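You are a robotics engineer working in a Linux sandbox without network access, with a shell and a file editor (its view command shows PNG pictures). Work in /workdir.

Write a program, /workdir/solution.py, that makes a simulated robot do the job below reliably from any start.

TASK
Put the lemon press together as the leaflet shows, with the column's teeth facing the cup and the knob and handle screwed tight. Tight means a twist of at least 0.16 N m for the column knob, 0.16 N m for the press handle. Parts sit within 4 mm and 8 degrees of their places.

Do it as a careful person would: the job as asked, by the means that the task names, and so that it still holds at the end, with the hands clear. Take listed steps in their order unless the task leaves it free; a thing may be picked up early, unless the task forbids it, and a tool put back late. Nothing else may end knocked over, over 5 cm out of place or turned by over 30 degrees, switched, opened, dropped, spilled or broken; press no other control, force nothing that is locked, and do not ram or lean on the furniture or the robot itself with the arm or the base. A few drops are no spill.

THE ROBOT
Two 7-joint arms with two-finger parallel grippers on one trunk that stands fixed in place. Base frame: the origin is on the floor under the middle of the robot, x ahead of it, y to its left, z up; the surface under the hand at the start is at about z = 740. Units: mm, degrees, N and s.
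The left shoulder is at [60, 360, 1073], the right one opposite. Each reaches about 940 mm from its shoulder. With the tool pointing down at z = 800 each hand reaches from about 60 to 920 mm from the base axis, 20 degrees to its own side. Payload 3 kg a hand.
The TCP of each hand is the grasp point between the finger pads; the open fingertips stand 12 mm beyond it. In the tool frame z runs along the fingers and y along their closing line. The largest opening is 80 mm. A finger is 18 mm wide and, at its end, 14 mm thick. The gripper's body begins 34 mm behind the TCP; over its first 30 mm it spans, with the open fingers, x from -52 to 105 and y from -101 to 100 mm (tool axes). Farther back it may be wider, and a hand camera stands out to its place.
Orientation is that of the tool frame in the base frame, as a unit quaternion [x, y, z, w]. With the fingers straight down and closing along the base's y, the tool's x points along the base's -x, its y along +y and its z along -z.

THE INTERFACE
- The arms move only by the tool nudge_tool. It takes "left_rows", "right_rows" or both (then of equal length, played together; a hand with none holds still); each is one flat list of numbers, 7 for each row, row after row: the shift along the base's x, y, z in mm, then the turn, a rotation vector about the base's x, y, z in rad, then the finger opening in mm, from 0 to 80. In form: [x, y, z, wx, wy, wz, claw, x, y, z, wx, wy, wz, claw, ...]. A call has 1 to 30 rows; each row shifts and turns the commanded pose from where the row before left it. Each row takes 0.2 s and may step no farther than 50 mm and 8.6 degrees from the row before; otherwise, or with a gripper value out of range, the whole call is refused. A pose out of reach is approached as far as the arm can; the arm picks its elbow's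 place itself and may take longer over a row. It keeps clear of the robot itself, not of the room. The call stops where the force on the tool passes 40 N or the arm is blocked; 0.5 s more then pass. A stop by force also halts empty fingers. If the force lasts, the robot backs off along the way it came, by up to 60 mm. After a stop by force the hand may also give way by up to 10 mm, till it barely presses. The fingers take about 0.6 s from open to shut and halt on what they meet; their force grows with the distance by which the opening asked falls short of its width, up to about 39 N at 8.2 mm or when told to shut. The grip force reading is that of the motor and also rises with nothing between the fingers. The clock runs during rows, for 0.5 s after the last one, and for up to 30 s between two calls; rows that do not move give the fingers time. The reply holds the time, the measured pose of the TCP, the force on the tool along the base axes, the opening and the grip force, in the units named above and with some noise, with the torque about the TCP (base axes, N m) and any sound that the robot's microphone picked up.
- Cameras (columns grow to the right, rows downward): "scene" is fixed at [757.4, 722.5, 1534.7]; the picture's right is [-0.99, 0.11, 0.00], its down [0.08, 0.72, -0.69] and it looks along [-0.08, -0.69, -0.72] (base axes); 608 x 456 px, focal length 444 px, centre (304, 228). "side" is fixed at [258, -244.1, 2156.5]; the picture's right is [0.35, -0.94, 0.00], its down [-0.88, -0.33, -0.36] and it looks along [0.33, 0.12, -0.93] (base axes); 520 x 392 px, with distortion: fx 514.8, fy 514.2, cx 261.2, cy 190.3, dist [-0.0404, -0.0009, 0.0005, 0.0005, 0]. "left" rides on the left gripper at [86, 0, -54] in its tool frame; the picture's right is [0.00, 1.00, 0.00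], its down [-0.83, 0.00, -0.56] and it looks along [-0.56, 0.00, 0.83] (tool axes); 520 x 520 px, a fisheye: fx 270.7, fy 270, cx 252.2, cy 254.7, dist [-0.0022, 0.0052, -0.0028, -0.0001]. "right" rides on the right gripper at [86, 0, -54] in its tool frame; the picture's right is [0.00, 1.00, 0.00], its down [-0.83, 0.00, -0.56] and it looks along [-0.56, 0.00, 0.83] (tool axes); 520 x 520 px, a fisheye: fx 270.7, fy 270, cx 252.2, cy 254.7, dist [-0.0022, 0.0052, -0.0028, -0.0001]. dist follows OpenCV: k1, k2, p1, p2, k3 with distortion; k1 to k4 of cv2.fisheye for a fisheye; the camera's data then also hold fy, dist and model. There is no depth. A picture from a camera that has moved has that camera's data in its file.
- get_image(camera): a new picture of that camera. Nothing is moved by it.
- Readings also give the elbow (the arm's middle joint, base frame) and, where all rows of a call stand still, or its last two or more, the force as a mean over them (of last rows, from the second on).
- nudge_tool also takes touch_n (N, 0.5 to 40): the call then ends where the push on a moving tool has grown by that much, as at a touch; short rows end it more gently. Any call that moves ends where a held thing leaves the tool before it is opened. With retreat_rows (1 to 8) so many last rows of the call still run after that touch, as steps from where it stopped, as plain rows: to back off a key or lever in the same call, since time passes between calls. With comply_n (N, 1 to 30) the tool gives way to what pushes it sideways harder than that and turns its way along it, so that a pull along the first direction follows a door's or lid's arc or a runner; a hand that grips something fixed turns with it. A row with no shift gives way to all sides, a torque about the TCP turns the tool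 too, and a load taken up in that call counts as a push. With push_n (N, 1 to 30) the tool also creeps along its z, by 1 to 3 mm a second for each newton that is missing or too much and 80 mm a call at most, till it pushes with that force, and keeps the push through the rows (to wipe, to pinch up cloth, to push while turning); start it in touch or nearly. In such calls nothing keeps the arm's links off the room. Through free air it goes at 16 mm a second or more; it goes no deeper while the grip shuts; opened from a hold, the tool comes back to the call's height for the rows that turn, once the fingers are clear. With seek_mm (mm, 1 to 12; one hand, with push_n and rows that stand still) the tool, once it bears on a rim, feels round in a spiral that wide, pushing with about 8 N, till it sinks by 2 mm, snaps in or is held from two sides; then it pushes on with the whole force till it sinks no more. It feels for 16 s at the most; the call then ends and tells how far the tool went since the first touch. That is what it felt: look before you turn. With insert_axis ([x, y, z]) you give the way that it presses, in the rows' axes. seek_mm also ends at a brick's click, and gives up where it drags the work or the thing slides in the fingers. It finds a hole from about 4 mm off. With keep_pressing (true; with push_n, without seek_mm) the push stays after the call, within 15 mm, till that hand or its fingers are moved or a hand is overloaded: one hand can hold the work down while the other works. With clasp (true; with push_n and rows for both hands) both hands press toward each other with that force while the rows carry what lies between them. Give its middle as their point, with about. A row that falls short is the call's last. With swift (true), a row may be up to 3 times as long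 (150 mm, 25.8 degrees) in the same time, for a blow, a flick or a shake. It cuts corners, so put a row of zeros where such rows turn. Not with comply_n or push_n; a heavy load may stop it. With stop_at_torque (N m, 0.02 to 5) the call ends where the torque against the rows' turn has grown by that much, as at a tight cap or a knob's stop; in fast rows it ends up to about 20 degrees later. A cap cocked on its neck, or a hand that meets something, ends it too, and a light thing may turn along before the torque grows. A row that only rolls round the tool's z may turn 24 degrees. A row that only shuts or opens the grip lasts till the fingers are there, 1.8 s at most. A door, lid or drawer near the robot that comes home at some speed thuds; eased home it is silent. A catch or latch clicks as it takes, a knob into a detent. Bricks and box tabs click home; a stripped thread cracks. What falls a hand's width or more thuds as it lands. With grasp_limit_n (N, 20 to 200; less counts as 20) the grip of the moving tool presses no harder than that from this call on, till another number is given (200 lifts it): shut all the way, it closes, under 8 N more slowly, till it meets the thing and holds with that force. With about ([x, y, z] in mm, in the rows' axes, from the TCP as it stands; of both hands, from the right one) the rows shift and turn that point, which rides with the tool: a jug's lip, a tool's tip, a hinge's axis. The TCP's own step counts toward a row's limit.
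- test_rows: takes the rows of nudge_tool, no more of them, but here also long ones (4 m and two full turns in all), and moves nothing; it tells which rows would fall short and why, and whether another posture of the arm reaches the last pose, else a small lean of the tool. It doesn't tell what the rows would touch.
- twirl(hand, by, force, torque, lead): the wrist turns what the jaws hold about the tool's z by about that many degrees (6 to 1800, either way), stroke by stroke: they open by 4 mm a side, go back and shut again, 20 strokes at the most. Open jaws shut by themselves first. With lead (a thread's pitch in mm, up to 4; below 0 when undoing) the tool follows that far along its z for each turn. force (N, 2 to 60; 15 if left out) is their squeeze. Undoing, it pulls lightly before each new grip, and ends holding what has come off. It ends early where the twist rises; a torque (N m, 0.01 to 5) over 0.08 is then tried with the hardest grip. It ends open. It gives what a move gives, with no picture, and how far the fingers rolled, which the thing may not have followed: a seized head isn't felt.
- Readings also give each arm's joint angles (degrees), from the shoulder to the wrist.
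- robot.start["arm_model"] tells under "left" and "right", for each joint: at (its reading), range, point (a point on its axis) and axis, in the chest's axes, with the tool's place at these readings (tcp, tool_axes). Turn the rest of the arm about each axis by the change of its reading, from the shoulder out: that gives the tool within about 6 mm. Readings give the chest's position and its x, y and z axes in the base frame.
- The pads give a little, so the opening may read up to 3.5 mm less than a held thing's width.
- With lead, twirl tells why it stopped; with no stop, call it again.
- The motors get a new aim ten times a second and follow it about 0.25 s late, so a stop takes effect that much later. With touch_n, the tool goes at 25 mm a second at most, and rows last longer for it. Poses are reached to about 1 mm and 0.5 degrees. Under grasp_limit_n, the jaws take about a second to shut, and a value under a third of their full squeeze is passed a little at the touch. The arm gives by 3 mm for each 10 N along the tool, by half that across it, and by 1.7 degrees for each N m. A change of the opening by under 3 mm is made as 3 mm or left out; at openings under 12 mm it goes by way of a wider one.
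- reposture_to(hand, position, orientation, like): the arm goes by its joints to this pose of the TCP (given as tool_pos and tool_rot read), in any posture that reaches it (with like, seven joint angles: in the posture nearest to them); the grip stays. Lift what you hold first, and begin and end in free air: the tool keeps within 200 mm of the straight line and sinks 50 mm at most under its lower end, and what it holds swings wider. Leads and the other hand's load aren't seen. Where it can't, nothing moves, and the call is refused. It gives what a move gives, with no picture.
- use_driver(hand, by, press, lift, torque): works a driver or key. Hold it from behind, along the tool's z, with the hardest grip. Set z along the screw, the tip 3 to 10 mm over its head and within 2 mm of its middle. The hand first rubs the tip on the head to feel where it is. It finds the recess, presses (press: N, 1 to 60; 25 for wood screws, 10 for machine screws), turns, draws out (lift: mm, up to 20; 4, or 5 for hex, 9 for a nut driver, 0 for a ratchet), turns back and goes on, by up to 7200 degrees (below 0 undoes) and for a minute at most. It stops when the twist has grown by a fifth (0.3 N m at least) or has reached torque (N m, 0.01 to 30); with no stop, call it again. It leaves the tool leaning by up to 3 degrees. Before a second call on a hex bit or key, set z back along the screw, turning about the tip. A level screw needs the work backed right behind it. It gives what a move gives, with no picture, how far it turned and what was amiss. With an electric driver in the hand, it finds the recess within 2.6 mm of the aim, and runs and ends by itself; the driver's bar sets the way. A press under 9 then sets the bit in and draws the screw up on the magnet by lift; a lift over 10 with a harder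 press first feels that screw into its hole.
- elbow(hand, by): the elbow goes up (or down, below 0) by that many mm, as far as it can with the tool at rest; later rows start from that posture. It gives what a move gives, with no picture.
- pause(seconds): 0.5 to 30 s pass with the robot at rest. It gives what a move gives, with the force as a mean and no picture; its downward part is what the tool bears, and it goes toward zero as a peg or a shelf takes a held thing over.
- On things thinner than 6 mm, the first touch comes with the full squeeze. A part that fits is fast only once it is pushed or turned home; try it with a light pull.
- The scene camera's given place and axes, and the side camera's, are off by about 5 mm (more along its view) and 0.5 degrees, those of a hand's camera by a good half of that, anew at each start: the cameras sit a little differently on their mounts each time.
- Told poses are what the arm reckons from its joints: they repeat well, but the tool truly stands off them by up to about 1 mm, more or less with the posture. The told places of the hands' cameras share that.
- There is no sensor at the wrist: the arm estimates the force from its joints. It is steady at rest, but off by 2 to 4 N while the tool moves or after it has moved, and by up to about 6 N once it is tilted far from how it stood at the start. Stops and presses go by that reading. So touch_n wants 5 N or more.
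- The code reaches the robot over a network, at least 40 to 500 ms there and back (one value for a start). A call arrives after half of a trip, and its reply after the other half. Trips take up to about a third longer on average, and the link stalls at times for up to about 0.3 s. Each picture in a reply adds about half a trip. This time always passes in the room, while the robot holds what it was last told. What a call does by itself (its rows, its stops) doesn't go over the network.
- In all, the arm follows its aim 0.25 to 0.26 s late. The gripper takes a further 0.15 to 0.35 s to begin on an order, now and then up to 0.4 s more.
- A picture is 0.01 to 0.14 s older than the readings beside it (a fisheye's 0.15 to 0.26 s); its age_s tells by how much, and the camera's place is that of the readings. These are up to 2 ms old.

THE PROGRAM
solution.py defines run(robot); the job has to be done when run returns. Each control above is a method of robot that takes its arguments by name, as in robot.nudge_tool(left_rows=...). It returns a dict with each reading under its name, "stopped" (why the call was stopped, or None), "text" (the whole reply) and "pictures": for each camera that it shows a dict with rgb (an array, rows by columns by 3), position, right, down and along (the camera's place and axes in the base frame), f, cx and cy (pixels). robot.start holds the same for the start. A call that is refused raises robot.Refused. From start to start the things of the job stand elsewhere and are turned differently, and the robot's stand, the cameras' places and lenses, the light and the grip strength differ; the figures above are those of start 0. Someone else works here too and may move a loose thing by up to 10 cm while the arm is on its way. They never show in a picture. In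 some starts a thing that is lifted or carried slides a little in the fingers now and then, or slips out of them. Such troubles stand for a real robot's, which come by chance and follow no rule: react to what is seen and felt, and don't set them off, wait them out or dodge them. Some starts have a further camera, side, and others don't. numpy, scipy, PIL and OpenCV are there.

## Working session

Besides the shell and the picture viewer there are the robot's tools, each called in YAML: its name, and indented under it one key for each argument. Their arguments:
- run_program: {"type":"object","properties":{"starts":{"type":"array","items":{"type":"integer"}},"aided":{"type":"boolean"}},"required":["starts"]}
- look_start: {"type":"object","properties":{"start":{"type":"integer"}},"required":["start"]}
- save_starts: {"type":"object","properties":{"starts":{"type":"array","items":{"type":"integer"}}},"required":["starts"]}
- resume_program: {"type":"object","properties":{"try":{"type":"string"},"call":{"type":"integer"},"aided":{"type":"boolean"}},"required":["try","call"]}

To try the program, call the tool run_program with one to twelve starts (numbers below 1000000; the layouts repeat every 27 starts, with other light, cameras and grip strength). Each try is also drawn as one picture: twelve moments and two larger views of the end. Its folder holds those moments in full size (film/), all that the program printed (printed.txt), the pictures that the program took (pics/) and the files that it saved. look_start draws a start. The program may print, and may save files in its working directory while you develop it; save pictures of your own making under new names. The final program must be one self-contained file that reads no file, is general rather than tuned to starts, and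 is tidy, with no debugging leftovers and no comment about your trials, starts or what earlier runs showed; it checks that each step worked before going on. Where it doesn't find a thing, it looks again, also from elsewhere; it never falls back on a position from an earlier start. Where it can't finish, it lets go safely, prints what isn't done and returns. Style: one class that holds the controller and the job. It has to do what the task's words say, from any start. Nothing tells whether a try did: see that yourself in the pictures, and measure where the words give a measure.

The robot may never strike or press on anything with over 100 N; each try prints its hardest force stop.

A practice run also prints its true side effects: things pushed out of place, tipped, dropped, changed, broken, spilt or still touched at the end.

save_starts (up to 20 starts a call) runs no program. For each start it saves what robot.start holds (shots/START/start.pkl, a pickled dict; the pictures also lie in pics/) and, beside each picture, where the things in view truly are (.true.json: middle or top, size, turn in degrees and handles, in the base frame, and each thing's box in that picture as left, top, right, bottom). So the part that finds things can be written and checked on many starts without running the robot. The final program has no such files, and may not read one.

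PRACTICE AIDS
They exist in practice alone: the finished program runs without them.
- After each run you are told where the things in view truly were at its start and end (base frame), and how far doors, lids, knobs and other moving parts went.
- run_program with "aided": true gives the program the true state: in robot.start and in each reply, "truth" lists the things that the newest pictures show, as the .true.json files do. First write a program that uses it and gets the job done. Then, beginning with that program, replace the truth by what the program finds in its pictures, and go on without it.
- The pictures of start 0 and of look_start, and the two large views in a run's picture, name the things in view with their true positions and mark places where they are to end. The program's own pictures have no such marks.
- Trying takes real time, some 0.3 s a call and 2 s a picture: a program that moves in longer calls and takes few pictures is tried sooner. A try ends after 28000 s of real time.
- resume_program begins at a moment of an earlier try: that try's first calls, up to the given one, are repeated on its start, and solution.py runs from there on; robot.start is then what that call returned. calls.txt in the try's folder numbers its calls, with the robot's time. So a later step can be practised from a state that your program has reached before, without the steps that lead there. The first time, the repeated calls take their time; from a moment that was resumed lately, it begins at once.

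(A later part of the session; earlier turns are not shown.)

```bash
cd /workdir; ls; wc -l src/*; cat mk.sh mx.sh; cat src/60_job*
```

```text
__pycache__
at.sh
dev
lg.sh
mk.sh
mx.sh
pics
runs
shots
solution.py
src
start0
tab.txt
tools_tab.py
v.png
v2.png
v3.png
  150 src/10_geometry.py
   74 src/20_shapes.py
    5 src/25_consts.py
  191 src/30_vision.py
  103 src/40_search.py
  235 src/50_plan.py
  817 src/60_job.py
 1575 total
#!/bin/bash
cd /workdir; cat src/*.py > solution.py
[ "$1" = final ] || cat dev/hook.py >> solution.py
python3 -m py_compile solution.py && wc solution.py
#!/bin/bash
cd /workdir; cat src/*.py dev/hook.py $1 > solution.py; python3 -m py_compile solution.py


# ---------------------------------------------------------------- the controller and the job

SEARCH_ORDER = ("leaflet", "foot", "block", "arm", "head", "strainer", "funnel", "cup", "column", "handle", "spring",
                "knob")
STATIONS = dict(left=((560, 290, 80), (640, 470, 20), (790, 280, 50), (660, 90, 80)),        # x, y and finger gap
                right=((560, -250, 80), (640, -360, 20), (770, -260, 50), (660, -60, 80)))
SHIFTS = ((0, 0), (-50, 40), (10, -45))                         # of all stations, round by round
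SURE_MATCH, GOOD_MATCH, POOR_MATCH = 0.62, 0.45, 0.35
ON_TABLE = (2, 0.3, 0.01, 2)                                    # the doubt about a thing that has been found
NUDGED = (6, 0.3, 0.01, 4)                                      # the same, if it may have been touched since
PROBES = ((0, 0), (0, 0), (1.5, 0), (-1.5, 0), (0, 1.5), (0, -1.5))
PITCH, TIGHT = 1.25, 0.16
MOST_TRIES = 9


class LemonPressJob:
    """Moves one part at a time, as the state of the table calls for.

    An InterruptedError tells that a move went wrong: everything is then looked at anew. A RuntimeError ends the job.
    """

    def __init__(self, robot):
        self.robot = robot
        self.readings = dict(robot.start)
        self.gaps = dict.fromkeys(HANDS, 80.0)
        self.mounts = {}                                        # each hand's camera in its tool frame
        self.table = ANYWHERE
        self.poses = {}                                         # the things that are found and not held
        self.fitted = {}                                        # the parts on the foot, in its frame
        self.riders = dict(foot=self.fitted, block=dict(IN_BLOCK))
        self.tightened = set()
        self.site = None                                        # where the foot is to stand
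        self.held = None
        self.tries = Counter()                                  # how often a hand has gone for each part
        self.failures = []                                      # the plans that went wrong
        self.doubted = set()                                    # the things that once seemed to have been moved

    # ------------------------------------------------------------ moving

    def call(self, control, **arguments):
        """Uses one of the robot's controls. Returns why it was stopped, or None."""
        reply = getattr(self.robot, control)(**arguments)
        self.readings.update(reply)
        if self.held and reply["stopped"]:
            self.readings.update(self.robot.pause(seconds=1))
        if self.held and self.readings[self.held.hand + "_finger_gap"] < PARTS[self.held.name].width / 2:
            name = self.held.name
            self.let_go()                                       # the fingers may have caught it by an edge
            raise InterruptedError(f"the {name} slipped out of the fingers")
        return reply["stopped"]

    def tool(self, hand):
        turn = Rotation.from_quat(self.readings[hand + "_tool_rot"]).as_rotvec(degrees=True)
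        return frame(self.readings[hand + "_tool_pos"], turn)

    def miss(self, hand, goal):
        """How far the tool is from a goal: the larger of the mm and the degrees."""
        error = inverse(goal) @ self.tool(hand)
        return max(length(error[:3, 3]), length(turn_of(error)))

    def follow(self, hand, way, **options):
        """Goes through these poses, a row for each, and rests for a row. Returns why the arm was stopped, or None."""
        way = [*way, way[-1]]
        for first in range(0, len(way) - 1, 30):
            rows = rows_along(way[first:first + 31], self.gaps[hand])
            stopped = self.call("nudge_tool", **{hand + "_rows": rows}, **options)
            if stopped:
                return stopped
        return None

    def move(self, hand, goal, step=40.0, turn_step=7.0, **options):
        return self.follow(hand, between(hand, self.tool(hand), goal, step, turn_step), **options)

    def settle(self, hand, goal, tries=3):
        for _ in range(tries):
            if self.miss(hand, goal) < 0.6 or self.move(hand, goal, 10):
                break

    def set_gap(self, hand, gap):
        self.gaps[hand] = min(gap, 80.0)
        self.call("nudge_tool", **{hand + "_rows": [0.0] * 6 + [self.gaps[hand]]})

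    def obstacles(self, poses):
        """The height map of these things, with a wall behind the table, at its right and a little way to its left."""
        within = np.logical_or.accumulate((self.table | np.roll(self.table, 22, 1))[::-1])[::-1]
        within = widened(within.astype(np.uint8), 32)
        return np.maximum(height_map(poses), np.where(within, 0, TABLE + 200)).astype(np.float32)

    def things_about(self):
        """The things to keep clear of: those that are found, and a lost part where it may have stayed on the press."""
        due = [name for name in self.loose_parts() if self.base_is_ready(name) and not self.held]
        return {**{name: shifted(seat_of(name, self.poses), z=PARTS[name].entry) for name in due}, **self.poses}

    def clear_levels(self, hand, poses):
        """The height to which each of these tool poses must rise for the arm, with what it holds, to be clear."""
        groups, floor = list(body_points(hand, poses, self.gaps[hand])), TABLE + 45
        if self.held:
            groups.append(apply(poses @ self.held.pose, CLOUDS[self.held.name][::3]))
            floor = TABLE if self.held.name == "foot" else floor
        limit = np.maximum(widened(self.obstacles(self.things_about()), 20), floor) + 14
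        lacking = np.max([(limit[cells_of(points)] - points[..., 2]).max(-1) for points in groups], 0)
        return poses[:, 2, 3] + np.maximum(lacking, 0)

    def within_reach(self, hand, pose):
        """The pose raised clear of everything, and drawn towards the shoulder till the arm is not at a stretch."""
        inward = unit((SHOULDERS[hand] - pose[:3, 3]) * [1, 1, 0])
        poses = np.array([shifted(pose, *distance * inward) for distance in range(0, 150, 8)])
        poses[:, 2, 3] = self.clear_levels(hand, poses)
        return poses[np.argmax(posture(hand, poses).span < 708)]

    def route(self, hand, goal, step):
        """The way from above the tool to above the goal, over whatever is between. A load is kept low."""
        way = between(hand, self.tool(hand), goal, step)
        if self.held:
            way[1:-1, 2, 3] = way[:, 2, 3].min()
        rows = np.arange(len(way))
        way[:, 2, 3] = (self.clear_levels(hand, way) - 1.3 * step * abs(rows - rows[:, None])).max(1)
        return way

    def reposture(self, hand, goal, angles):
        self.call("reposture_to", hand=hand, position=goal[:3, 3].tolist(), like=[float(angle) for angle in angles],
                  orientation=Rotation.from_matrix(goal[:3, :3]).as_quat().tolist())

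    def elbow_is_locked(self, hand):
        """Whether the elbow has snapped through at full stretch, so that rows cannot draw the hand back."""
        return self.readings[hand + "_joint angles"][3] < STRETCHED - 7

    def unlock_elbow(self, hand):
        if self.elbow_is_locked(hand):
            angles = np.array(self.readings[hand + "_joint angles"])
            self.reposture(hand, self.tool(hand), angles + (STRETCHED - angles[3]) * np.array([0, -1, 0, 2, 0, -1, 0]))

    def cross(self, hand, way):
        """Follows a long way, by short stretches near the wall: the elbow drifts out, and has to be put up again."""
        limit, stopped = GRID[self.table][:, 1].min() + ELBOW_WIDTH, None
        while len(way) > 1 and not stopped:
            if self.readings[hand + "_elbow"][1] < limit + 32:
                self.call("elbow", hand=hand, by=60)
            rows = int(np.clip((self.readings[hand + "_elbow"][1] - limit) / 12, 1, 29))
            stopped, way = self.follow(hand, way[:rows + 1]), way[rows:]
        return stopped

    def travel(self, hand, goal, stay_up=False):
        """Goes up, across and down to the goal. Returns whether it got there."""
        heavy = self.held and self.held.name == "foot"          # its sway alone may stop the arm
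        step = 12 if heavy else 20 if self.held else 30
        for _ in range(4):
            self.unlock_elbow(hand)
            way = self.route(hand, goal, step)
            end = way[-1] if stay_up else goal
            stopped = self.miss(hand, way[0]) > 2 and self.move(hand, way[0], step)
            stopped = stopped or self.miss(hand, way[-1]) > 2 and self.cross(hand, way)
            if not stopped and self.miss(hand, way[-1]) < 9 and self.miss(hand, end) > 2:
                stopped = self.move(hand, end, step)
            if not (stopped and heavy or self.elbow_is_locked(hand)):
                break
        return self.miss(hand, end) < 9

    def go(self, hand, goal, stay_up=False):
        if not self.travel(hand, goal, stay_up):
            raise InterruptedError(f"the {hand} hand was held up on its way")

    def park(self, hand):
        rest = standing(420, 370 * SIDE[hand] + 30, TABLE + 350) @ DOWN
        if self.miss(hand, rest) > 10:
            level = max(TABLE + 290, height_map(without(self.things_about(), "leaflet")).max() + 60)
            self.move(hand, shifted(self.tool(hand), z=max(0, level - self.tool(hand)[2, 3])))
            self.reposture(hand, rest, self.robot.start[hand + "_joint angles"])

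    def reaches(self, hand, poses):
        """Whether the robot reckons that the tool gets through these poses, in this order."""
        poses = [self.tool(hand), *poses]
        way = [poses[0]] + [pose for a, b in zip(poses, poses[1:]) for pose in between(hand, a, b, 200, 45)[1:]]
        return "fall short" not in self.robot.test_rows(**{hand + "_rows": rows_along(way[:31], 80)})["text"]

    # ------------------------------------------------------------ seeing

    def look(self, hand):
        self.call("get_image", camera=hand)
        picture, tool = self.readings["pictures"][hand], self.tool(hand)
        return Record(rgb=picture["rgb"].astype(np.float32), hand=hand, tool=tool, dist=list(picture["dist"]),
                      gap=self.readings[hand + "_finger_gap"], eye=tool @ self.mounts.get(hand, CAMERA_MOUNT),
                      focal=np.array([picture["f"], picture["fy"]]), centre=np.array([picture["cx"], picture["cy"]]))

    def look_about(self, hand, pose):
        """Views from either side of a pose, as low as is safe."""
        sides = [self.within_reach(hand, pose @ frame((0, side, 0))) for side in (-50, 50)]
        return [self.look(hand) for side in sides if self.travel(hand, side, stay_up=True)]

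    def look_round_press(self, hand):
        """Slanting views of the press from three sides."""
        middle = (self.poses["foot"] @ frame((0, -45, 115)))[:3, 3]
        facing = math.degrees(math.atan2(*(middle - SHOULDERS[hand])[1::-1]))
        poses = np.array([standing(*middle, facing + yaw) @ frame((-105, 0, 80)) @ DOWN for yaw in (-70, 0, 70)])
        self.gaps[hand] = 80.0
        return [self.look(hand) for pose in poses if self.travel(hand, self.within_reach(hand, pose))]

    def calibrate(self, hand, views):
        """Finds how the camera sits on its mount, from where it sees its own fingers."""
        sights = [(Record(**{**vars(view), "eye": CAMERA_MOUNT}), both_fingers(FINGER_LINES, view.gap), [])
                  for view in views]
        result = fit(sights, CAMERA_MOUNT, (1.9, 1.9, 4.5, 0.2, 0.2, 0.2), 20)
        if result.match >= GOOD_MATCH:
            self.mounts[hand] = inverse(result.motion) @ CAMERA_MOUNT
            for view in views:
                view.eye = view.tool @ self.mounts[hand]

    def blockers(self, view, name):
        """The triangles that may hide a thing in a view: the hand, what it holds, and the other things."""
        faces = [apply(view.tool, joined(PALM, both_fingers(FINGER, view.gap)).faces)]
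        if self.held and self.held.name != name:
            faces.append(apply(view.tool @ self.held.pose, SHAPES[self.held.name].faces))
        return faces + [apply(pose, SHAPES[other].faces) for other, pose in self.poses.items() if other != name]

    def with_riders(self, name):
        riders = self.riders.get(name, {})
        return joined(SHAPES[name], *(placed(SHAPES[rider], pose) for rider, pose in riders.items()))

    def free_things(self):
        return [name for name in SEARCH_ORDER if all(name not in riders for riders in self.riders.values())]

    def put(self, name, pose):
        self.poses[name] = pose
        for base, riders in self.riders.items():
            if name == base:
                self.poses.update({rider: pose @ relative for rider, relative in riders.items()})
            elif name in riders:
                riders[name] = inverse(self.poses[base]) @ pose

    def forget(self, name):
        """Drops what is known of the place of a thing, and of what it carries. The press stays as it is."""
        self.riders["block"].pop(name, None)
        if name not in self.fitted:
            self.poses = without(self.poses, name, *self.riders.get(name, ()))

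    def measure(self, name, pose, views, spread, reach, shape=None):
        """Fits a thing's shape to views. The spread is the doubt sideways, upward, in tilt and in yaw."""
        sideways, upward, tilt, yaw = spread
        axes = pose
        if tilt_of(pose) > 15:
            axes, upward, tilt = frame(apply(pose, CLOUDS[name]).mean(0)), max(upward, 1), max(tilt, 2)
        elif name in PARTS and PARTS[name].is_round:
            yaw = 0.01
        sights = [(view, placed(shape or SHAPES[name], pose), self.blockers(view, name)) for view in views]
        result = fit(sights, axes, (sideways, sideways, upward, tilt, tilt, yaw), reach)
        result.pose = result.motion @ pose
        return result

    def locate(self, name, views, spread, reach=12):
        """Corrects the pose of a thing, if the views show it about where it was thought to be. Returns the match."""
        result = self.measure(name, self.poses[name], views, spread, reach)
        if name == "funnel" and name not in self.fitted:
            result = self.measure(name, self.by_its_tab(result.pose, views), views, (0.7, 0.3, 0.3, 2.5), 8)
        if result.match >= GOOD_MATCH:
            self.put(name, result.pose)
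            if name == "column" and name not in self.fitted:
                self.orient(name, views, teeth, [spin(yaw) for yaw in SQUARE])
< truncated lines 292-567 >
...bother + self.grasp_cost(name, without(self.poses, *group)) if bother < least else np.inf
            best, least = (group, cost) if cost < least else (best, least)
        return sorted(best, key=lambda other: self.grasp_cost(other, self.poses) + DETOUR[other] / 3)

    def clearing_plan(self, name):
        """The move that frees the way to a part, if it needs one."""
        plans = (self.feasible(self.aside_plans(other, name)) for other in self.hindrances(name))
        return next(filter(None, plans), None)

    def crossed_by(self, sites):
        """For each site of the foot, which of the loose parts are in its way."""
        loose = [name for name in self.loose_parts() if name not in self.riders["block"]]
        rooms = [room_about(apply(sites, FOOTPRINT), height_map({name: self.poses[name]}) > 0) for name in loose]
        return [list(itertools.compress(loose, room < 14)) for room in np.transpose(rooms)]

    def site_cost(self, site, in_the_way):
        """What it would cost to bring the foot to a site and to build the press there."""
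        poses = without(self.poses, *in_the_way)
        cost = 0 if np.allclose(site, poses["foot"]) else cheapest(self.plans("foot", site[None], poses), np.inf) / 2
        for name in STEPS[1:]:
            if name in poses:
                cost += cheapest(self.seating_plans(name, self.at_turn_of(name, poses, site)), DETOUR[name])
        return cost

    def choose_site(self):
        """Where both hands can best work on the foot."""
        sites = np.array([self.poses["foot"], *lattice(range(590, 800, 22), range(-154, 199, 22), range(0, 360, 20))])
        outlines, crossed = apply(sites, FOOTPRINT), [[]] + self.crossed_by(sites[1:])
        price = 1 + length(outlines - outlines[0]).mean(1) / 60 + [6 * len(names) for names in crossed]
        fixed = without(self.poses, *(name for name in STEPS if name not in self.riders["block"]))
        price[room_about(outlines, height_map(fixed) + ~self.table > 0) < 12] = np.inf
        price[0] = 0
        price += self.edge_cost(apply(sites, np.array([(0, 0, 0), (41, 0, 0)])))
        ranks = price.copy()
        for name in STEPS[1:]:
            spec = PARTS[name]
            goals = (sites @ spec.seat)[:, None, None] @ spins(name, 90)[:, None]
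            costs = [np.full(len(sites), DETOUR[name])]
            for hand in HANDS:
                holds, cost = self.grips(name, hand, self.poses, name in SCREWED)
                cost = cost[:8] + reach_cost(hand, goals @ holds[:8], spec.entry + 20)
                costs.append(cost.min((1, 2), initial=np.inf))
            ranks += np.min(costs, 0)
        over_stud = (sites @ PARTS["handle"].seat)[:, None] @ grasps((0, 0, 100), SQUARE, 0)
        ranks += np.minimum(*(reach_cost(hand, over_stud, 40).min(1) for hand in HANDS))
        ranks[0] = 0 if np.isfinite(ranks[0]) else np.inf
        options = []
        for _ in range(16):
            index = ranks.argmin()
            options.append((price[index] + self.site_cost(sites[index], crossed[index]), index))
            ranks[length(outlines - outlines[index]).mean(1) < 28 * (index > 0) + 1e-6] = np.inf
        return sites[min(options)[1]]

    def preparations(self):
        """The moves that come before the next step: fetching what would be out of reach, and placing the foot."""
        if self.fitted or length(apply(self.site, FOOTPRINT) - apply(self.poses["foot"], FOOTPRINT)).mean() < 14:
            self.site = self.poses["foot"]
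        in_the_way = [] if self.site is self.poses["foot"] else self.crossed_by(self.site[None])[0]
        for name in self.loose_parts():
            alone = self.at_turn_of(name, without(self.poses, *self.movable_things(name)), self.site)
            if name in in_the_way or name != self.loose_parts()[0] and self.grasp_cost(name, alone) > HARD:
                yield self.clearing_plan(name) or self.feasible(self.aside_plans(name))
        if self.site is not self.poses["foot"] and not in_the_way:
            yield self.feasible(self.plans("foot", self.site[None], self.poses)) or self.clearing_plan("foot")
        self.site = self.poses["foot"]

    def next_plan(self):
        """The move that is due, going by where everything now is."""
        if self.held:
            return self.feasible(self.aside_plans(self.held.name))
        if self.site is None:
            self.site = self.choose_site()
        name = self.loose_parts()[0]
        for other in sorted(self.loose_parts(), key=lambda other: -lowest(self.poses[other], CLOUDS[other])):
            under = self.movable_things(other) + [*self.fitted, "foot"] * (other != name)
            plan = lies_on(other, under, self.poses) and self.feasible(self.aside_plans(other))
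            if plan:
                return plan
        over_it = [other for other in STEPS[STEPS.index(name):] if other in self.fitted and other != "spring"]
        if over_it:
            return self.feasible(self.aside_plans(over_it[-1]))
        plan = next(filter(None, self.preparations()), None)
        plan = plan or self.clearing_plan(name) or self.feasible(self.seating_plans(name, self.poses))
        if not plan and name == "column":                       # it stands safest in the foot, till it is turned there
            turned_seats = seat_of(name, self.poses) @ np.array([spin(yaw) for yaw in SQUARE])
            plan = self.feasible(self.plans(name, turned_seats, self.poses, base="foot"))
        return plan or self.feasible(self.aside_plans(name))

    # ------------------------------------------------------------ handling

    def grasp(self, plan):
        """Shuts the fingers on a part, after a look at its neighbours and a close look at it."""
        name, hand, spec = plan.name, plan.hand, PARTS[plan.name]
        self.gaps[hand] = spec.opening
        self.go(hand, shifted(plan.pick, z=55), stay_up=True)
        self.watch(self.look(hand))
        self.go(hand, shifted(plan.pick, z=55))
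        if self.locate(name, [self.look(hand)], (4, 0.3, 0.3, 3), 20) < GOOD_MATCH:
            self.forget(name)
            raise InterruptedError(f"the {name} is not where it was")
        pick = self.poses[name] @ plan.hold
        if length((pick - plan.pick)[:3, 3]) > 25 or length(turn_of(inverse(pick) @ plan.pick)) > 25:
            raise InterruptedError(f"the {name} stands otherwise than was thought")
        self.settle(hand, shifted(pick, z=30))
        self.move(hand, pick, 5, touch_n=8)
        if self.tool(hand)[2, 3] < pick[2, 3] + 3:
            self.settle(hand, pick, 2)
            self.set_gap(hand, 0)
        if abs(self.readings[hand + "_finger_gap"] - spec.width) > 4:
            self.set_gap(hand, spec.opening)
            self.move(hand, shifted(pick, z=55), 9)
            self.forget(name)
            raise InterruptedError(f"the fingers missed the {name}")

    def lift(self, plan):
        """Takes the grasped part up a little, off its thread if need be, and looks how it sits in the fingers."""
        name, hand = plan.name, plan.hand
        on_thread = name in SCREWED and self.base_is_ready(name) and length(self.seat_error(name)[:3, 3]) < 20
        in_hand = inverse(self.tool(hand)) @ self.poses.pop(name)
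        self.held = Record(name=name, hand=hand, pose=shifted(in_hand, y=-(in_hand @ plan.hold)[1, 3]), match=0.65)
        for riders in self.riders.values():
            riders.pop(name, None)
        if on_thread:
            self.unscrew(name, hand)
        self.move(hand, shifted(self.tool(hand), z=45 if name == "column" else 22), 6)
        self.locate_held([self.look(hand)])

    def lower(self, plan):
        """Brings the held part down on its base, or on the table, feeling about if it does not go all the way.

        Returns the pose in which it should come to rest.
        """
        name, hand, base, spec = plan.name, plan.hand, plan.base, PARTS[plan.name]
        rise, depth = (spec.entry - spec.let_go + 7, 3) if base else (10 if name == "foot" else 25, 14)
        entered = rise - 16 if base else 0
        on_base = inverse(self.poses[base]) @ plan.goal if base else None

        def goal():
            return self.poses[base] @ on_base if base else plan.goal

        def tool_at(*offset):                                   # the foot sags in the fingers, and the table rights it
            return shifted(goal(), *offset) @ (plan.hold if name == "foot" else inverse(self.held.pose))

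        def height():
            return (self.tool(hand) @ self.held.pose - goal())[2, 3]

        views = self.look_about(hand, tool_at(0, 0, rise)) if base else []
        for offset in PROBES:
            self.go(hand, tool_at(0, 0, rise + 8))
            views.append(self.look(hand))
            self.locate_held(views)
            if base and self.locate(base, views, (1.5, 0.8, 0.7, 1.2)) < POOR_MATCH:
                raise InterruptedError(f"the {base} is not where it was")
            self.settle(hand, tool_at(*offset, rise), 4 if base else 1)
            for harder in (0, 3, 6):                            # a part that is well in but binds is not drawn back
                self.move(hand, tool_at(*offset, -depth), 4, touch_n=spec.touch + harder)
                if not base or height() > spec.slack:
                    self.locate_held([self.look(hand)])
                if not spec.slack < height() < entered:
                    break
            if height() < max(spec.slack, entered):
                return shifted(goal(), z=-spec.let_go) if base else self.tool(hand) @ self.held.pose
            self.move(hand, tool_at(*offset, rise), 6)
            views = []
        raise InterruptedError(f"the {name} does not go down")

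    def release(self, hand, gap):
        """Opens the fingers by stages: a sudden release may jolt the press."""
        grip = self.readings[hand + "_finger_gap"]
        for stage in (grip - 2, grip + 1, gap):
            self.set_gap(hand, max(stage, 0))

    def let_go(self):
        """Opens the fingers a little and draws the hand up."""
        (name, hand), self.held = (self.held.name, self.held.hand), None
        self.release(hand, max(self.readings[hand + "_finger_gap"], PARTS[name].width) + 9)
        self.move(hand, shifted(self.tool(hand), z=45), 9)

    def roll(self, hand, axis, angle, sink):
        """Rolls the tool clockwise about a thread's axis, and down it. Returns the torque against that turn."""
        self.move(hand, axis @ standing(0, 0, -sink, -angle) @ inverse(axis) @ self.tool(hand))
        return dot(self.readings[hand + "_torque"], axis[:3, 2])

    def screw_down(self, plan):
        """Runs the knob or the handle down its thread, stroke by stroke, till the twist passes TIGHT for a while.

        The torque reading is rough, so it counts from that of the first two turns, which are free.
        """
        name, hand, spec = plan.name, plan.hand, PARTS[plan.name]
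        axis = self.tool(hand) @ self.held.pose
        axis = axis @ spin(120 - posture(hand, axis @ plan.hold).roll)
        torques, excess = [], 0.0
        for _ in range(18):
            self.roll(hand, axis, 0, 1)
            for _ in range(round((posture(hand, self.tool(hand)).roll + 120) / 30)):
                torques.append(self.roll(hand, axis, 30, PITCH / 12))
                excess = max(0, excess + torques[-1] - np.mean(torques[:24]) - TIGHT) * (len(torques) > 24)
                if excess > 0.5:
                    self.tightened.add(name)
                    break
            self.roll(hand, axis, -2, 1.5)                      # a column that hangs in the grip would drop and jolt
            if name in self.tightened:
                return
            self.release(hand, spec.width + 12)
            self.settle(hand, shifted(axis, z=-min(len(torques) * PITCH / 12, spec.let_go)) @ plan.hold)
            self.set_gap(hand, 0)

    def unscrew(self, name, hand):
        self.tightened.discard(name)
        for _ in range(5):
            if "come off" in (self.call("twirl", hand=hand, by=-900, force=60, lead=-PITCH) or ""):
                return
        self.let_go()
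        raise RuntimeError(f"the {name} has to come off again, but does not")

    def carry_out(self, plan):
        """Moves a part as planned, and looks where it then is."""
        name, hand = plan.name, plan.hand
        if not self.held:
            self.grasp(plan)
            self.lift(plan)
        pose = self.lower(plan)
        if plan.base and name in SCREWED:
            self.screw_down(plan)
        self.let_go()
        self.put(name, pose)
        views = self.look_about(hand, self.tool(hand)) + (self.look_round_press(hand) if plan.base else [])
        self.park(hand)
        if self.locate(name, views, (1.5, 1.5, 2, 2), 16) < GOOD_MATCH:
            self.forget(name)
            raise InterruptedError(f"the {name} is not where it was put")
        if plan.base:
            self.take_stock(views)

    # ------------------------------------------------------------ the job

    def assemble(self):
        unsure, dead_ends = True, 0
        while self.loose_parts():
            if unsure and not self.held:
                self.survey(dead_ends)
                unsure = False
                continue
            plan = self.next_plan()
            dead_ends = 0 if plan else dead_ends + 1
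            if dead_ends == len(SHIFTS) or plan and self.tries[plan.name] >= MOST_TRIES + 2 * bool(self.held):
                raise RuntimeError(f"there is no way to fit the {self.loose_parts()[0]}")
            if not plan:                                        # the part may have been seen wrongly
                self.forget(self.loose_parts()[0])
                unsure = True
                continue
            self.tries[plan.name] += 1
            try:
                self.carry_out(plan)
            except InterruptedError as trouble:
                print(f"Looking again: {trouble}.")
                self.failures.append(plan)
                unsure = True
                if not self.held:
                    self.park(plan.hand)

    def withdraw(self):
        """Lowers what is still held till it touches, lets go of it, and takes both hands away."""
        with contextlib.suppress(InterruptedError, self.robot.Refused):
            if self.held:
                hand = self.held.hand
                self.move(hand, shifted(self.tool(hand), z=-350), 4, touch_n=PARTS[self.held.name].touch)
                self.let_go()
        for hand in HANDS:
            with contextlib.suppress(self.robot.Refused):
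                self.park(hand)

    def run(self):
        try:
            self.assemble()
            print("The press is put together.")
        except Exception as trouble:                            # whatever it is, the hands must end empty and clear
            print(f"Stopped: {trouble}. Not fitted: {', '.join(self.loose_parts())}.")
        self.withdraw()


def run(robot):
    LemonPressJob(robot).run()
```

```bash
cd /workdir; sed -n 283,565p src/60_job.py
```

```text
        held = self.held
        sights = [(Record(**{**vars(view), "eye": self.mounts[held.hand]}),
                   [apply(inverse(view.tool), faces) for faces in self.blockers(view, held.name)]) for view in views]

        def attempt(pose, sights, spread, reach, bonus):
            shape = placed(SHAPES[held.name], pose)
            result = fit([(view, shape, blockers) for view, blockers in sights], np.eye(4), spread, reach)
            return Record(pose=result.motion @ pose, match=result.match, merit=result.match + bonus)

        results = [attempt(held.pose, sights, (0.8, 0.5, 0.8, 0.6, 1.5, 0.8), 8, 0.05),
                   attempt(held.pose, sights, (3, 1, 4, 1, 6, 1.5), 30, 0)]
        if max(result.match for result in results) < held.match - 0.1:
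            for slide, swing in itertools.product((0, 8, 16, 24), (-18, 0, 18)):
                pose = frame(-slide * views[-1].tool[2, :3], (0, swing, 0)) @ held.pose
                results.append(attempt(pose, sights[-1:], (3, 1, 3, 1, 6, 1.5), 24, -0.05))
        best = max(results, key=lambda result: result.merit)
        if best.match >= POOR_MATCH:
            held.pose, held.match = best.pose, best.match

    def watch(self, view):
        """Checks that a view shows the things nearby where they were."""
        for name in self.free_things():
            if name not in self.doubted and length(self.poses[name][:2, 3] - view.tool[:2, 3]) < 260:
                result = self.measure(name, self.poses[name], [view], ON_TABLE, 6)
                if result.seen > 0.5 and result.match < POOR_MATCH:
                    self.doubted.add(name)
                    raise InterruptedError(f"the {name} is not where it was")

    def find_in_block(self, name, views):
        """The best fit of a part that stands or leans in the drying block, which looks the same from both sides."""
        leans = [np.eye(4)] + [frame(turn=turn) for turn in itertools.product((-8, 0, 8), (-8, 0, 8), [0]) if any(turn)]
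        places = [self.poses["block"] @ spin(yaw) @ IN_BLOCK[name] @ lean for yaw in ALONG for lean in leans]
        results = [self.measure(name, place, nearest(views, place), (2, 1, 2.5, 3), 14) for place in places]
        return max(results, key=lambda result: result.match - tilt_of(result.pose) / 200)

    def find_on_press(self, name, views):
        """The best fit of a part at its seat, or as a jolt may have left it."""
        seat = seat_of(name, self.poses)
        seated = self.measure(name, seat, views, (1.5, 2.5, 2, 2), 16)
        jolted = [self.measure(name, seat @ jolt, views, (3, 1.5, 4, 5), 10) for jolt in JOLTED.get(name, ())]
        if name == "strainer":                                  # it rests seated, well aslant or far out on the rim
            seated.pose = seat
            jolted = [result for result in sorted(jolted, key=lambda result: -result.match)
                      if tilt_of(inverse(seat) @ result.pose) > 12 or length((result.pose - seat)[:2, 3]) > 14][:1]
            for result, doubt in zip([seated, *jolted], (1.4, 0.5)):    # its rim may pass for the funnel's
                dome = self.measure(name, result.pose, views, (doubt, doubt, 0.5, 0), 8, DOME)
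                result.match = (result.match + dome.match) / 2
        return max([seated, *jolted], key=lambda result: result.match + 0.035 * (result is seated))

    def find_by_colour(self, name, rest, free, volume, views, propped=False):
        """The best fit of a thing that rests in this way, at the likeliest of the free places."""
        shape, yaws = self.with_riders(name), np.arange(0, 360, 8.0)
        if name == "leaflet":
            free, yaws = free | True, np.arange(-135, -44, 3.0)
        elif name in PARTS and PARTS[name].is_round and abs(rest[2, 2]) > 0.99:
            yaws = yaws[:1]
        rough, fine = ((8, 3, 7, 7), (2, 1.5, 3, 2)) if propped else ((8, 0.1, 0.01, 7), ON_TABLE)
        results = []
        for place in likely_places(volume, placed(PLAIN.get(name, shape), rest), yaws, free, 6):
            near = nearest(views, place)
            pose = self.measure(name, place @ rest, near, rough, 20, shape).pose
            results.append(self.measure(name, pose, near, fine, 6, shape))
            results[-1].match = worth(results[-1]) if name in PARTS else results[-1].match
        return max(results, key=lambda result: result.match)

    def search(self, name, volumes, views):
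        """Looks for a thing on the table and in the block; if it may have fallen, also on the press and on others."""
        fallen = name in STEPS[1:] and bool(self.failures)
        free = (self.table | np.roll(self.table, -8 * fallen, 0)) & ~covered(self.poses, 4)
        results = [self.find_by_colour(name, rest, free, volume, views)
                   for rest in (rests(name) if fallen else [np.eye(4)]) for volume in volumes]
        if name in IN_BLOCK and "block" in self.poses:
            results.append(self.find_in_block(name, views))
        if fallen and self.base_is_ready(name):
            results.append(self.find_on_press(name, nearest(views, self.poses["foot"])))
        if fallen and max(result.match for result in results) < SURE_MATCH:
            unlike = [other for other in SHAPES if (other in PLASTIC) != (name in PLASTIC)]
            free = covered(without(self.poses, "leaflet"), 70) & ~covered(without(self.poses, "block", *unlike), 4)
            ways = [(rest, free) for rest in propped_rests(name)]
            ways += [(shifted(rest, z=level), free & covered({ledge: self.poses[ledge]}, 4))
                     for ledge, level in LEDGES.items() if ledge in self.poses for rest in rests(name)]
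            results += [self.find_by_colour(name, *way, volumes[1], views, True) for way in ways if way[1].any()]
        best = max(results, key=lambda result: result.match + 0.03 * (tilt_of(result.pose) < 15))
        if best.match >= GOOD_MATCH:
            self.put(name, best.pose)
            self.locate(name, nearest(views, best.pose), ON_TABLE, 4)

    def survey(self, first_round=0):
        """Looks over the table with both hands, from new places each round, till everything is found."""
        for shift in SHIFTS[first_round:]:
            views = []
            for hand, other in (HANDS, HANDS[::-1]):
                self.park(other)
                for x, y, gap in STATIONS[hand]:
                    self.gaps[hand] = gap
                    self.travel(hand, shifted(standing(x, y, TABLE + 300), *shift) @ DOWN, stay_up=True)
                    views.append(self.look(hand))
                if hand not in self.mounts:
                    self.calibrate(hand, [view for view in views if view.hand == hand])
            self.table = table_top(views)
            volumes = tone_volume(views), tone_volume(views, self.table)
            if self.fitted and "foot" in self.poses:
                views += self.look_round_press(hand)
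            self.park(hand)
            for name in self.free_things():
                if name in self.poses and self.locate(name, nearest(views, self.poses[name]), NUDGED, 18) < GOOD_MATCH:
                    self.forget(name)
            for name in self.free_things():
                if name not in self.poses:
                    self.search(name, volumes, views)
            missing = [name for name in SHAPES if name not in self.poses]
            missing += [f"fingers of the {hand} hand" for hand in HANDS if hand not in self.mounts]
            if not missing:
                self.take_stock(nearest(views, self.poses["foot"]))
                return
        raise RuntimeError("the cameras did not find the " + " and the ".join(missing))

    # ------------------------------------------------------------ the state of the press

    def loose_parts(self):
        return [name for name in STEPS[1:] if name not in self.fitted]

    def base_is_ready(self, name):
        return "foot" in self.poses and PARTS[name].base in ("foot", *self.fitted)

    def seat_error(self, name):
        return inverse(seat_of(name, self.poses)) @ self.poses[name]

    def in_place(self, name):
        error = self.seat_error(name)
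        return length(error[:3, 3]) < 4 and (tilt_of(error) if PARTS[name].is_round else length(turn_of(error))) < 7

    def take_stock(self, views):
        """Counts the parts that are in place as fitted, after a new look at those that a jolt may have shifted."""
        for name in JOLTED:
            result = name in self.fitted and self.find_on_press(name, views)
            if result and result.match >= GOOD_MATCH:
                del self.fitted[name]
                self.put(name, result.pose)
        for name in self.loose_parts():
            if self.base_is_ready(name) and self.in_place(name) and (name not in SCREWED or name in self.tightened):
                self.fitted[name] = inverse(self.poses["foot"]) @ self.poses[name]

    # ------------------------------------------------------------ planning

    def at_turn_of(self, name, poses, site):
        """The things as they will stand when a part's turn has come."""
        earlier = [other for other in STEPS[:STEPS.index(name)] if other not in self.fitted]
        return {**poses, **{other: site @ PARTS[other].seat for other in earlier}}

    def grips(self, name, hand, poses, upright=False):
        """The best holds in which a hand can take a part from among these things, and what each costs."""
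        spec = PARTS[name]
        allowed = (lean_of(spec.holds) < 1) | (not upright)
        picks, cost = poses[name] @ spec.holds[allowed], spec.prices[allowed]
        if spec.is_round and not upright:                       # at a stretch, the fingers' very ends will do
            short = picks.copy()
            short[:, :2, 3] -= 12 * picks[:, :2, 2]
            picks, cost = np.concatenate([picks, short]), np.r_[cost, cost + 3]
        lifts = np.maximum(TABLE + 2 - lowest(picks, FINGERTIPS), 0)
        picks[:, 2, 3] += lifts
        cost = cost + lifts / 3 + reach_cost(hand, picks, 60)
        usable = np.isfinite(cost) & (lifts < 9) & (abs(picks[:, 2, 1]) < 0.25) & (lean_of(picks) < 52)
        groups = body_points(hand, picks[usable], spec.opening)
        cost = cost[usable] + crowding(groups, self.obstacles(without(poses, name)))
        cost[np.isinf(crowding(groups[1:], height_map({name: poses[name]})))] = np.inf
        best = np.argsort(cost)[:min(40, np.sum(cost < TOO_HARD))]
        return inverse(poses[name]) @ picks[usable][best], cost[best]

    def grasp_cost(self, name, poses):
        return min(self.grips(name, hand, poses)[1].min(initial=np.inf) for hand in HANDS)

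    def plans(self, name, goals, poses, prices=0.0, base=None, held=None):
        """Ways to bring a part to one of the goals with one grasp, or with the one it is held in; cheapest first."""
        spec, heights = PARTS[name], self.obstacles(without(poses, name))
        rise = spec.entry - spec.let_go + 20 if base else 40
        plans, on_thread = [], base and name in SCREWED
        for hand in [held.hand] if held else HANDS:
            holds, cost = (inverse(held.pose)[None], 0) if held else self.grips(name, hand, poses, on_thread)
            for failure in self.failures:                       # a hold like one that failed costs more
                if (failure.name, failure.hand) == (name, hand):
                    cost = cost + 3 * ramp(np.sum(holds[:, :3, :3] * failure.hold[:3, :3], (1, 2)), 2.4, 3)
            puts = goals[:, None] @ holds
            rolls = posture(hand, puts).roll
            rolling = abs(rolls - posture(hand, poses[name] @ holds).roll) / 300
            rolling += 12 * ramp(rolls, 60, -30) * bool(on_thread)      # the first stroke wants room
            cost = cost + np.reshape(prices, (-1, 1)) + rolling + reach_cost(hand, puts, rise)
            best = np.unravel_index(np.argsort(cost, None)[:min(400, np.isfinite(cost).sum())], cost.shape)
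            cost = cost[best] + crowding(body_points(hand, puts[best], spec.width + 8), heights)
            plans += [Record(name=name, hand=hand, pick=poses[name] @ holds[j], hold=holds[j], goal=goals[i], base=base,
                             rise=rise, cost=total) for i, j, total in zip(*best, cost) if np.isfinite(total)]
        return sorted(plans, key=lambda plan: plan.cost)

    def seating_plans(self, name, poses):
        spec = PARTS[name]
        goals = seat_of(name, poses) @ frame((0, 0, spec.let_go)) @ spins(name, 15)
        return self.plans(name, goals, poses, base=spec.base)

    def edge_cost(self, points):
        """A cost for working near the table's edge, where what falls may be lost."""
        return 3 * ramp(room_about(points, ~self.table), 170, 60)

    def aside_plans(self, name, for_part=None):
        """Ways to set a part on a free spot from which it can be seated, and where it is out of another's way."""
        others = without(self.poses, name)
        pose = self.tool(self.held.hand) @ self.held.pose if self.held else self.poses[name]
        taken = height_map(others) + height_map(without({"foot": self.site}, name)) + ~self.table > 0
        spots = lattice(range(580, 800, 25), range(-350, 476, 25), [0] if PARTS[name].is_round else range(0, 360, 45))
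        room = room_about(apply(spots, CLOUDS[name][::20]), taken)
        reach = np.min([length(spots[:, :2, 3] - SHOULDERS[hand][:2]) for hand in HANDS], 0)
        ranks = np.where(room > 15, 4 * ramp(room, 70, 15) + 4 * ramp(reach, 680, 800), np.inf)
        ranks += length(spots[:, :2, 3] - pose[:2, 3]) / 200 + self.edge_cost(spots[:, None, :3, 3])
        ways = (spins(name, 30)[:, None] @ stances(name, pose)).reshape(-1, 4, 4)
        goals, prices = np.zeros((0, 4, 4)), []
        while len(goals) < 24 * len(ways) and np.isfinite(ranks.min()):
            index = ranks.argmin()
            there, options = {**others, name: spots[index]}, spots[index] @ ways
            price = ranks[index]
            if for_part and self.grasp_cost(for_part, without(there, *self.movable_things(name, for_part))) > HARD:
                price += 30
            if name != "foot":
                price += cheapest(self.seating_plans(name, self.at_turn_of(name, there, self.site)), 30)
            lying, aslant = options[:, 2, 2] < 0.75, options[:, 2, 2] < 0.99
            prices.extend(price + 4 * aslant + lying * (20 + 10 * options[:, 0, 2]))
            goals = np.concatenate([goals, options])
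            apart = spots - spots[index]
            ranks[length(apart[:, :2, 3]) + 40 * length(apart[:, 0, :2]) < 55] = np.inf
        prices = np.where(room_about(apply(goals, CLOUDS[name][::20]), taken) > 12, prices, np.inf)
        return self.plans(name, goals, {**others, name: pose}, prices, held=self.held)

    def feasible(self, plans):
        """The first of the plans that the robot's own reckoning agrees with."""
        for plan in plans[:3] + plans[3:120:6]:
            put = plan.goal @ plan.hold
            level = max(plan.pick[2, 3] + 50, put[2, 3] + plan.rise)
            over = [shifted(pose, z=level - pose[2, 3]) for pose in (plan.pick, put)]
            way = [shifted(put, z=plan.rise)] if self.held else [over[0], plan.pick, *over]
            if self.reaches(plan.hand, [*way, put]):
                return plan
        return None

    def movable_things(self, *apart_from):
        names = self.loose_parts() + ["foot"] * (not self.fitted)
        return [name for name in names if name not in apart_from]

    def hindrances(self, name):
        """What had best be moved before a part is grasped."""
        place = self.poses[name][:2, 3]
        near = sorted(self.movable_things(name), key=lambda other: length(self.poses[other][:2, 3] - place))
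        best, least = (), self.grasp_cost(name, self.poses)
        for group in (group for count in (1, 2, 3) for group in itertools.combinations(near[:5], count)):
            bother = sum(DETOUR[other] for other in group) / 3
            cost = bother + self.grasp_cost(name, without(self.poses, *group)) if bother < least else np.inf
            best, least = (group, cost) if cost < least else (best, least)
        return sorted(best, key=lambda other: self.grasp_cost(other, self.poses) + DETOUR[other] / 3)

    def clearing_plan(self, name):
        """The move that frees the way to a part, if it needs one."""
        plans = (self.feasible(self.aside_plans(other, name)) for other in self.hindrances(name))
        return next(filter(None, plans), None)

    def crossed_by(self, sites):
        """For each site of the foot, which of the loose parts are in its way."""
        loose = [name for name in self.loose_parts() if name not in self.riders["block"]]
        rooms = [room_about(apply(sites, FOOTPRINT), height_map({name: self.poses[name]}) > 0) for name in loose]
        return [list(itertools.compress(loose, room < 14)) for room in np.transpose(rooms)]

    def site_cost(self, site, in_the_way):
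        """What it would cost to bring the foot to a site and to build the press there."""
        poses = without(self.poses, *in_the_way)
        cost = 0 if np.allclose(site, poses["foot"]) else cheapest(self.plans("foot", site[None], poses), np.inf) / 2
        for name in STEPS[1:]:
            if name in poses:
                cost += cheapest(self.seating_plans(name, self.at_turn_of(name, poses, site)), DETOUR[name])
        return cost

    def choose_site(self):
        """Where both hands can best work on the foot."""
        sites = np.array([self.poses["foot"], *lattice(range(590, 800, 22), range(-154, 199, 22), range(0, 360, 20))])
        outlines, crossed = apply(sites, FOOTPRINT), [[]] + self.crossed_by(sites[1:])
        price = 1 + length(outlines - outlines[0]).mean(1) / 60 + [6 * len(names) for names in crossed]
        fixed = without(self.poses, *(name for name in STEPS if name not in self.riders["block"]))
        price[room_about(outlines, height_map(fixed) + ~self.table > 0) < 12] = np.inf
```

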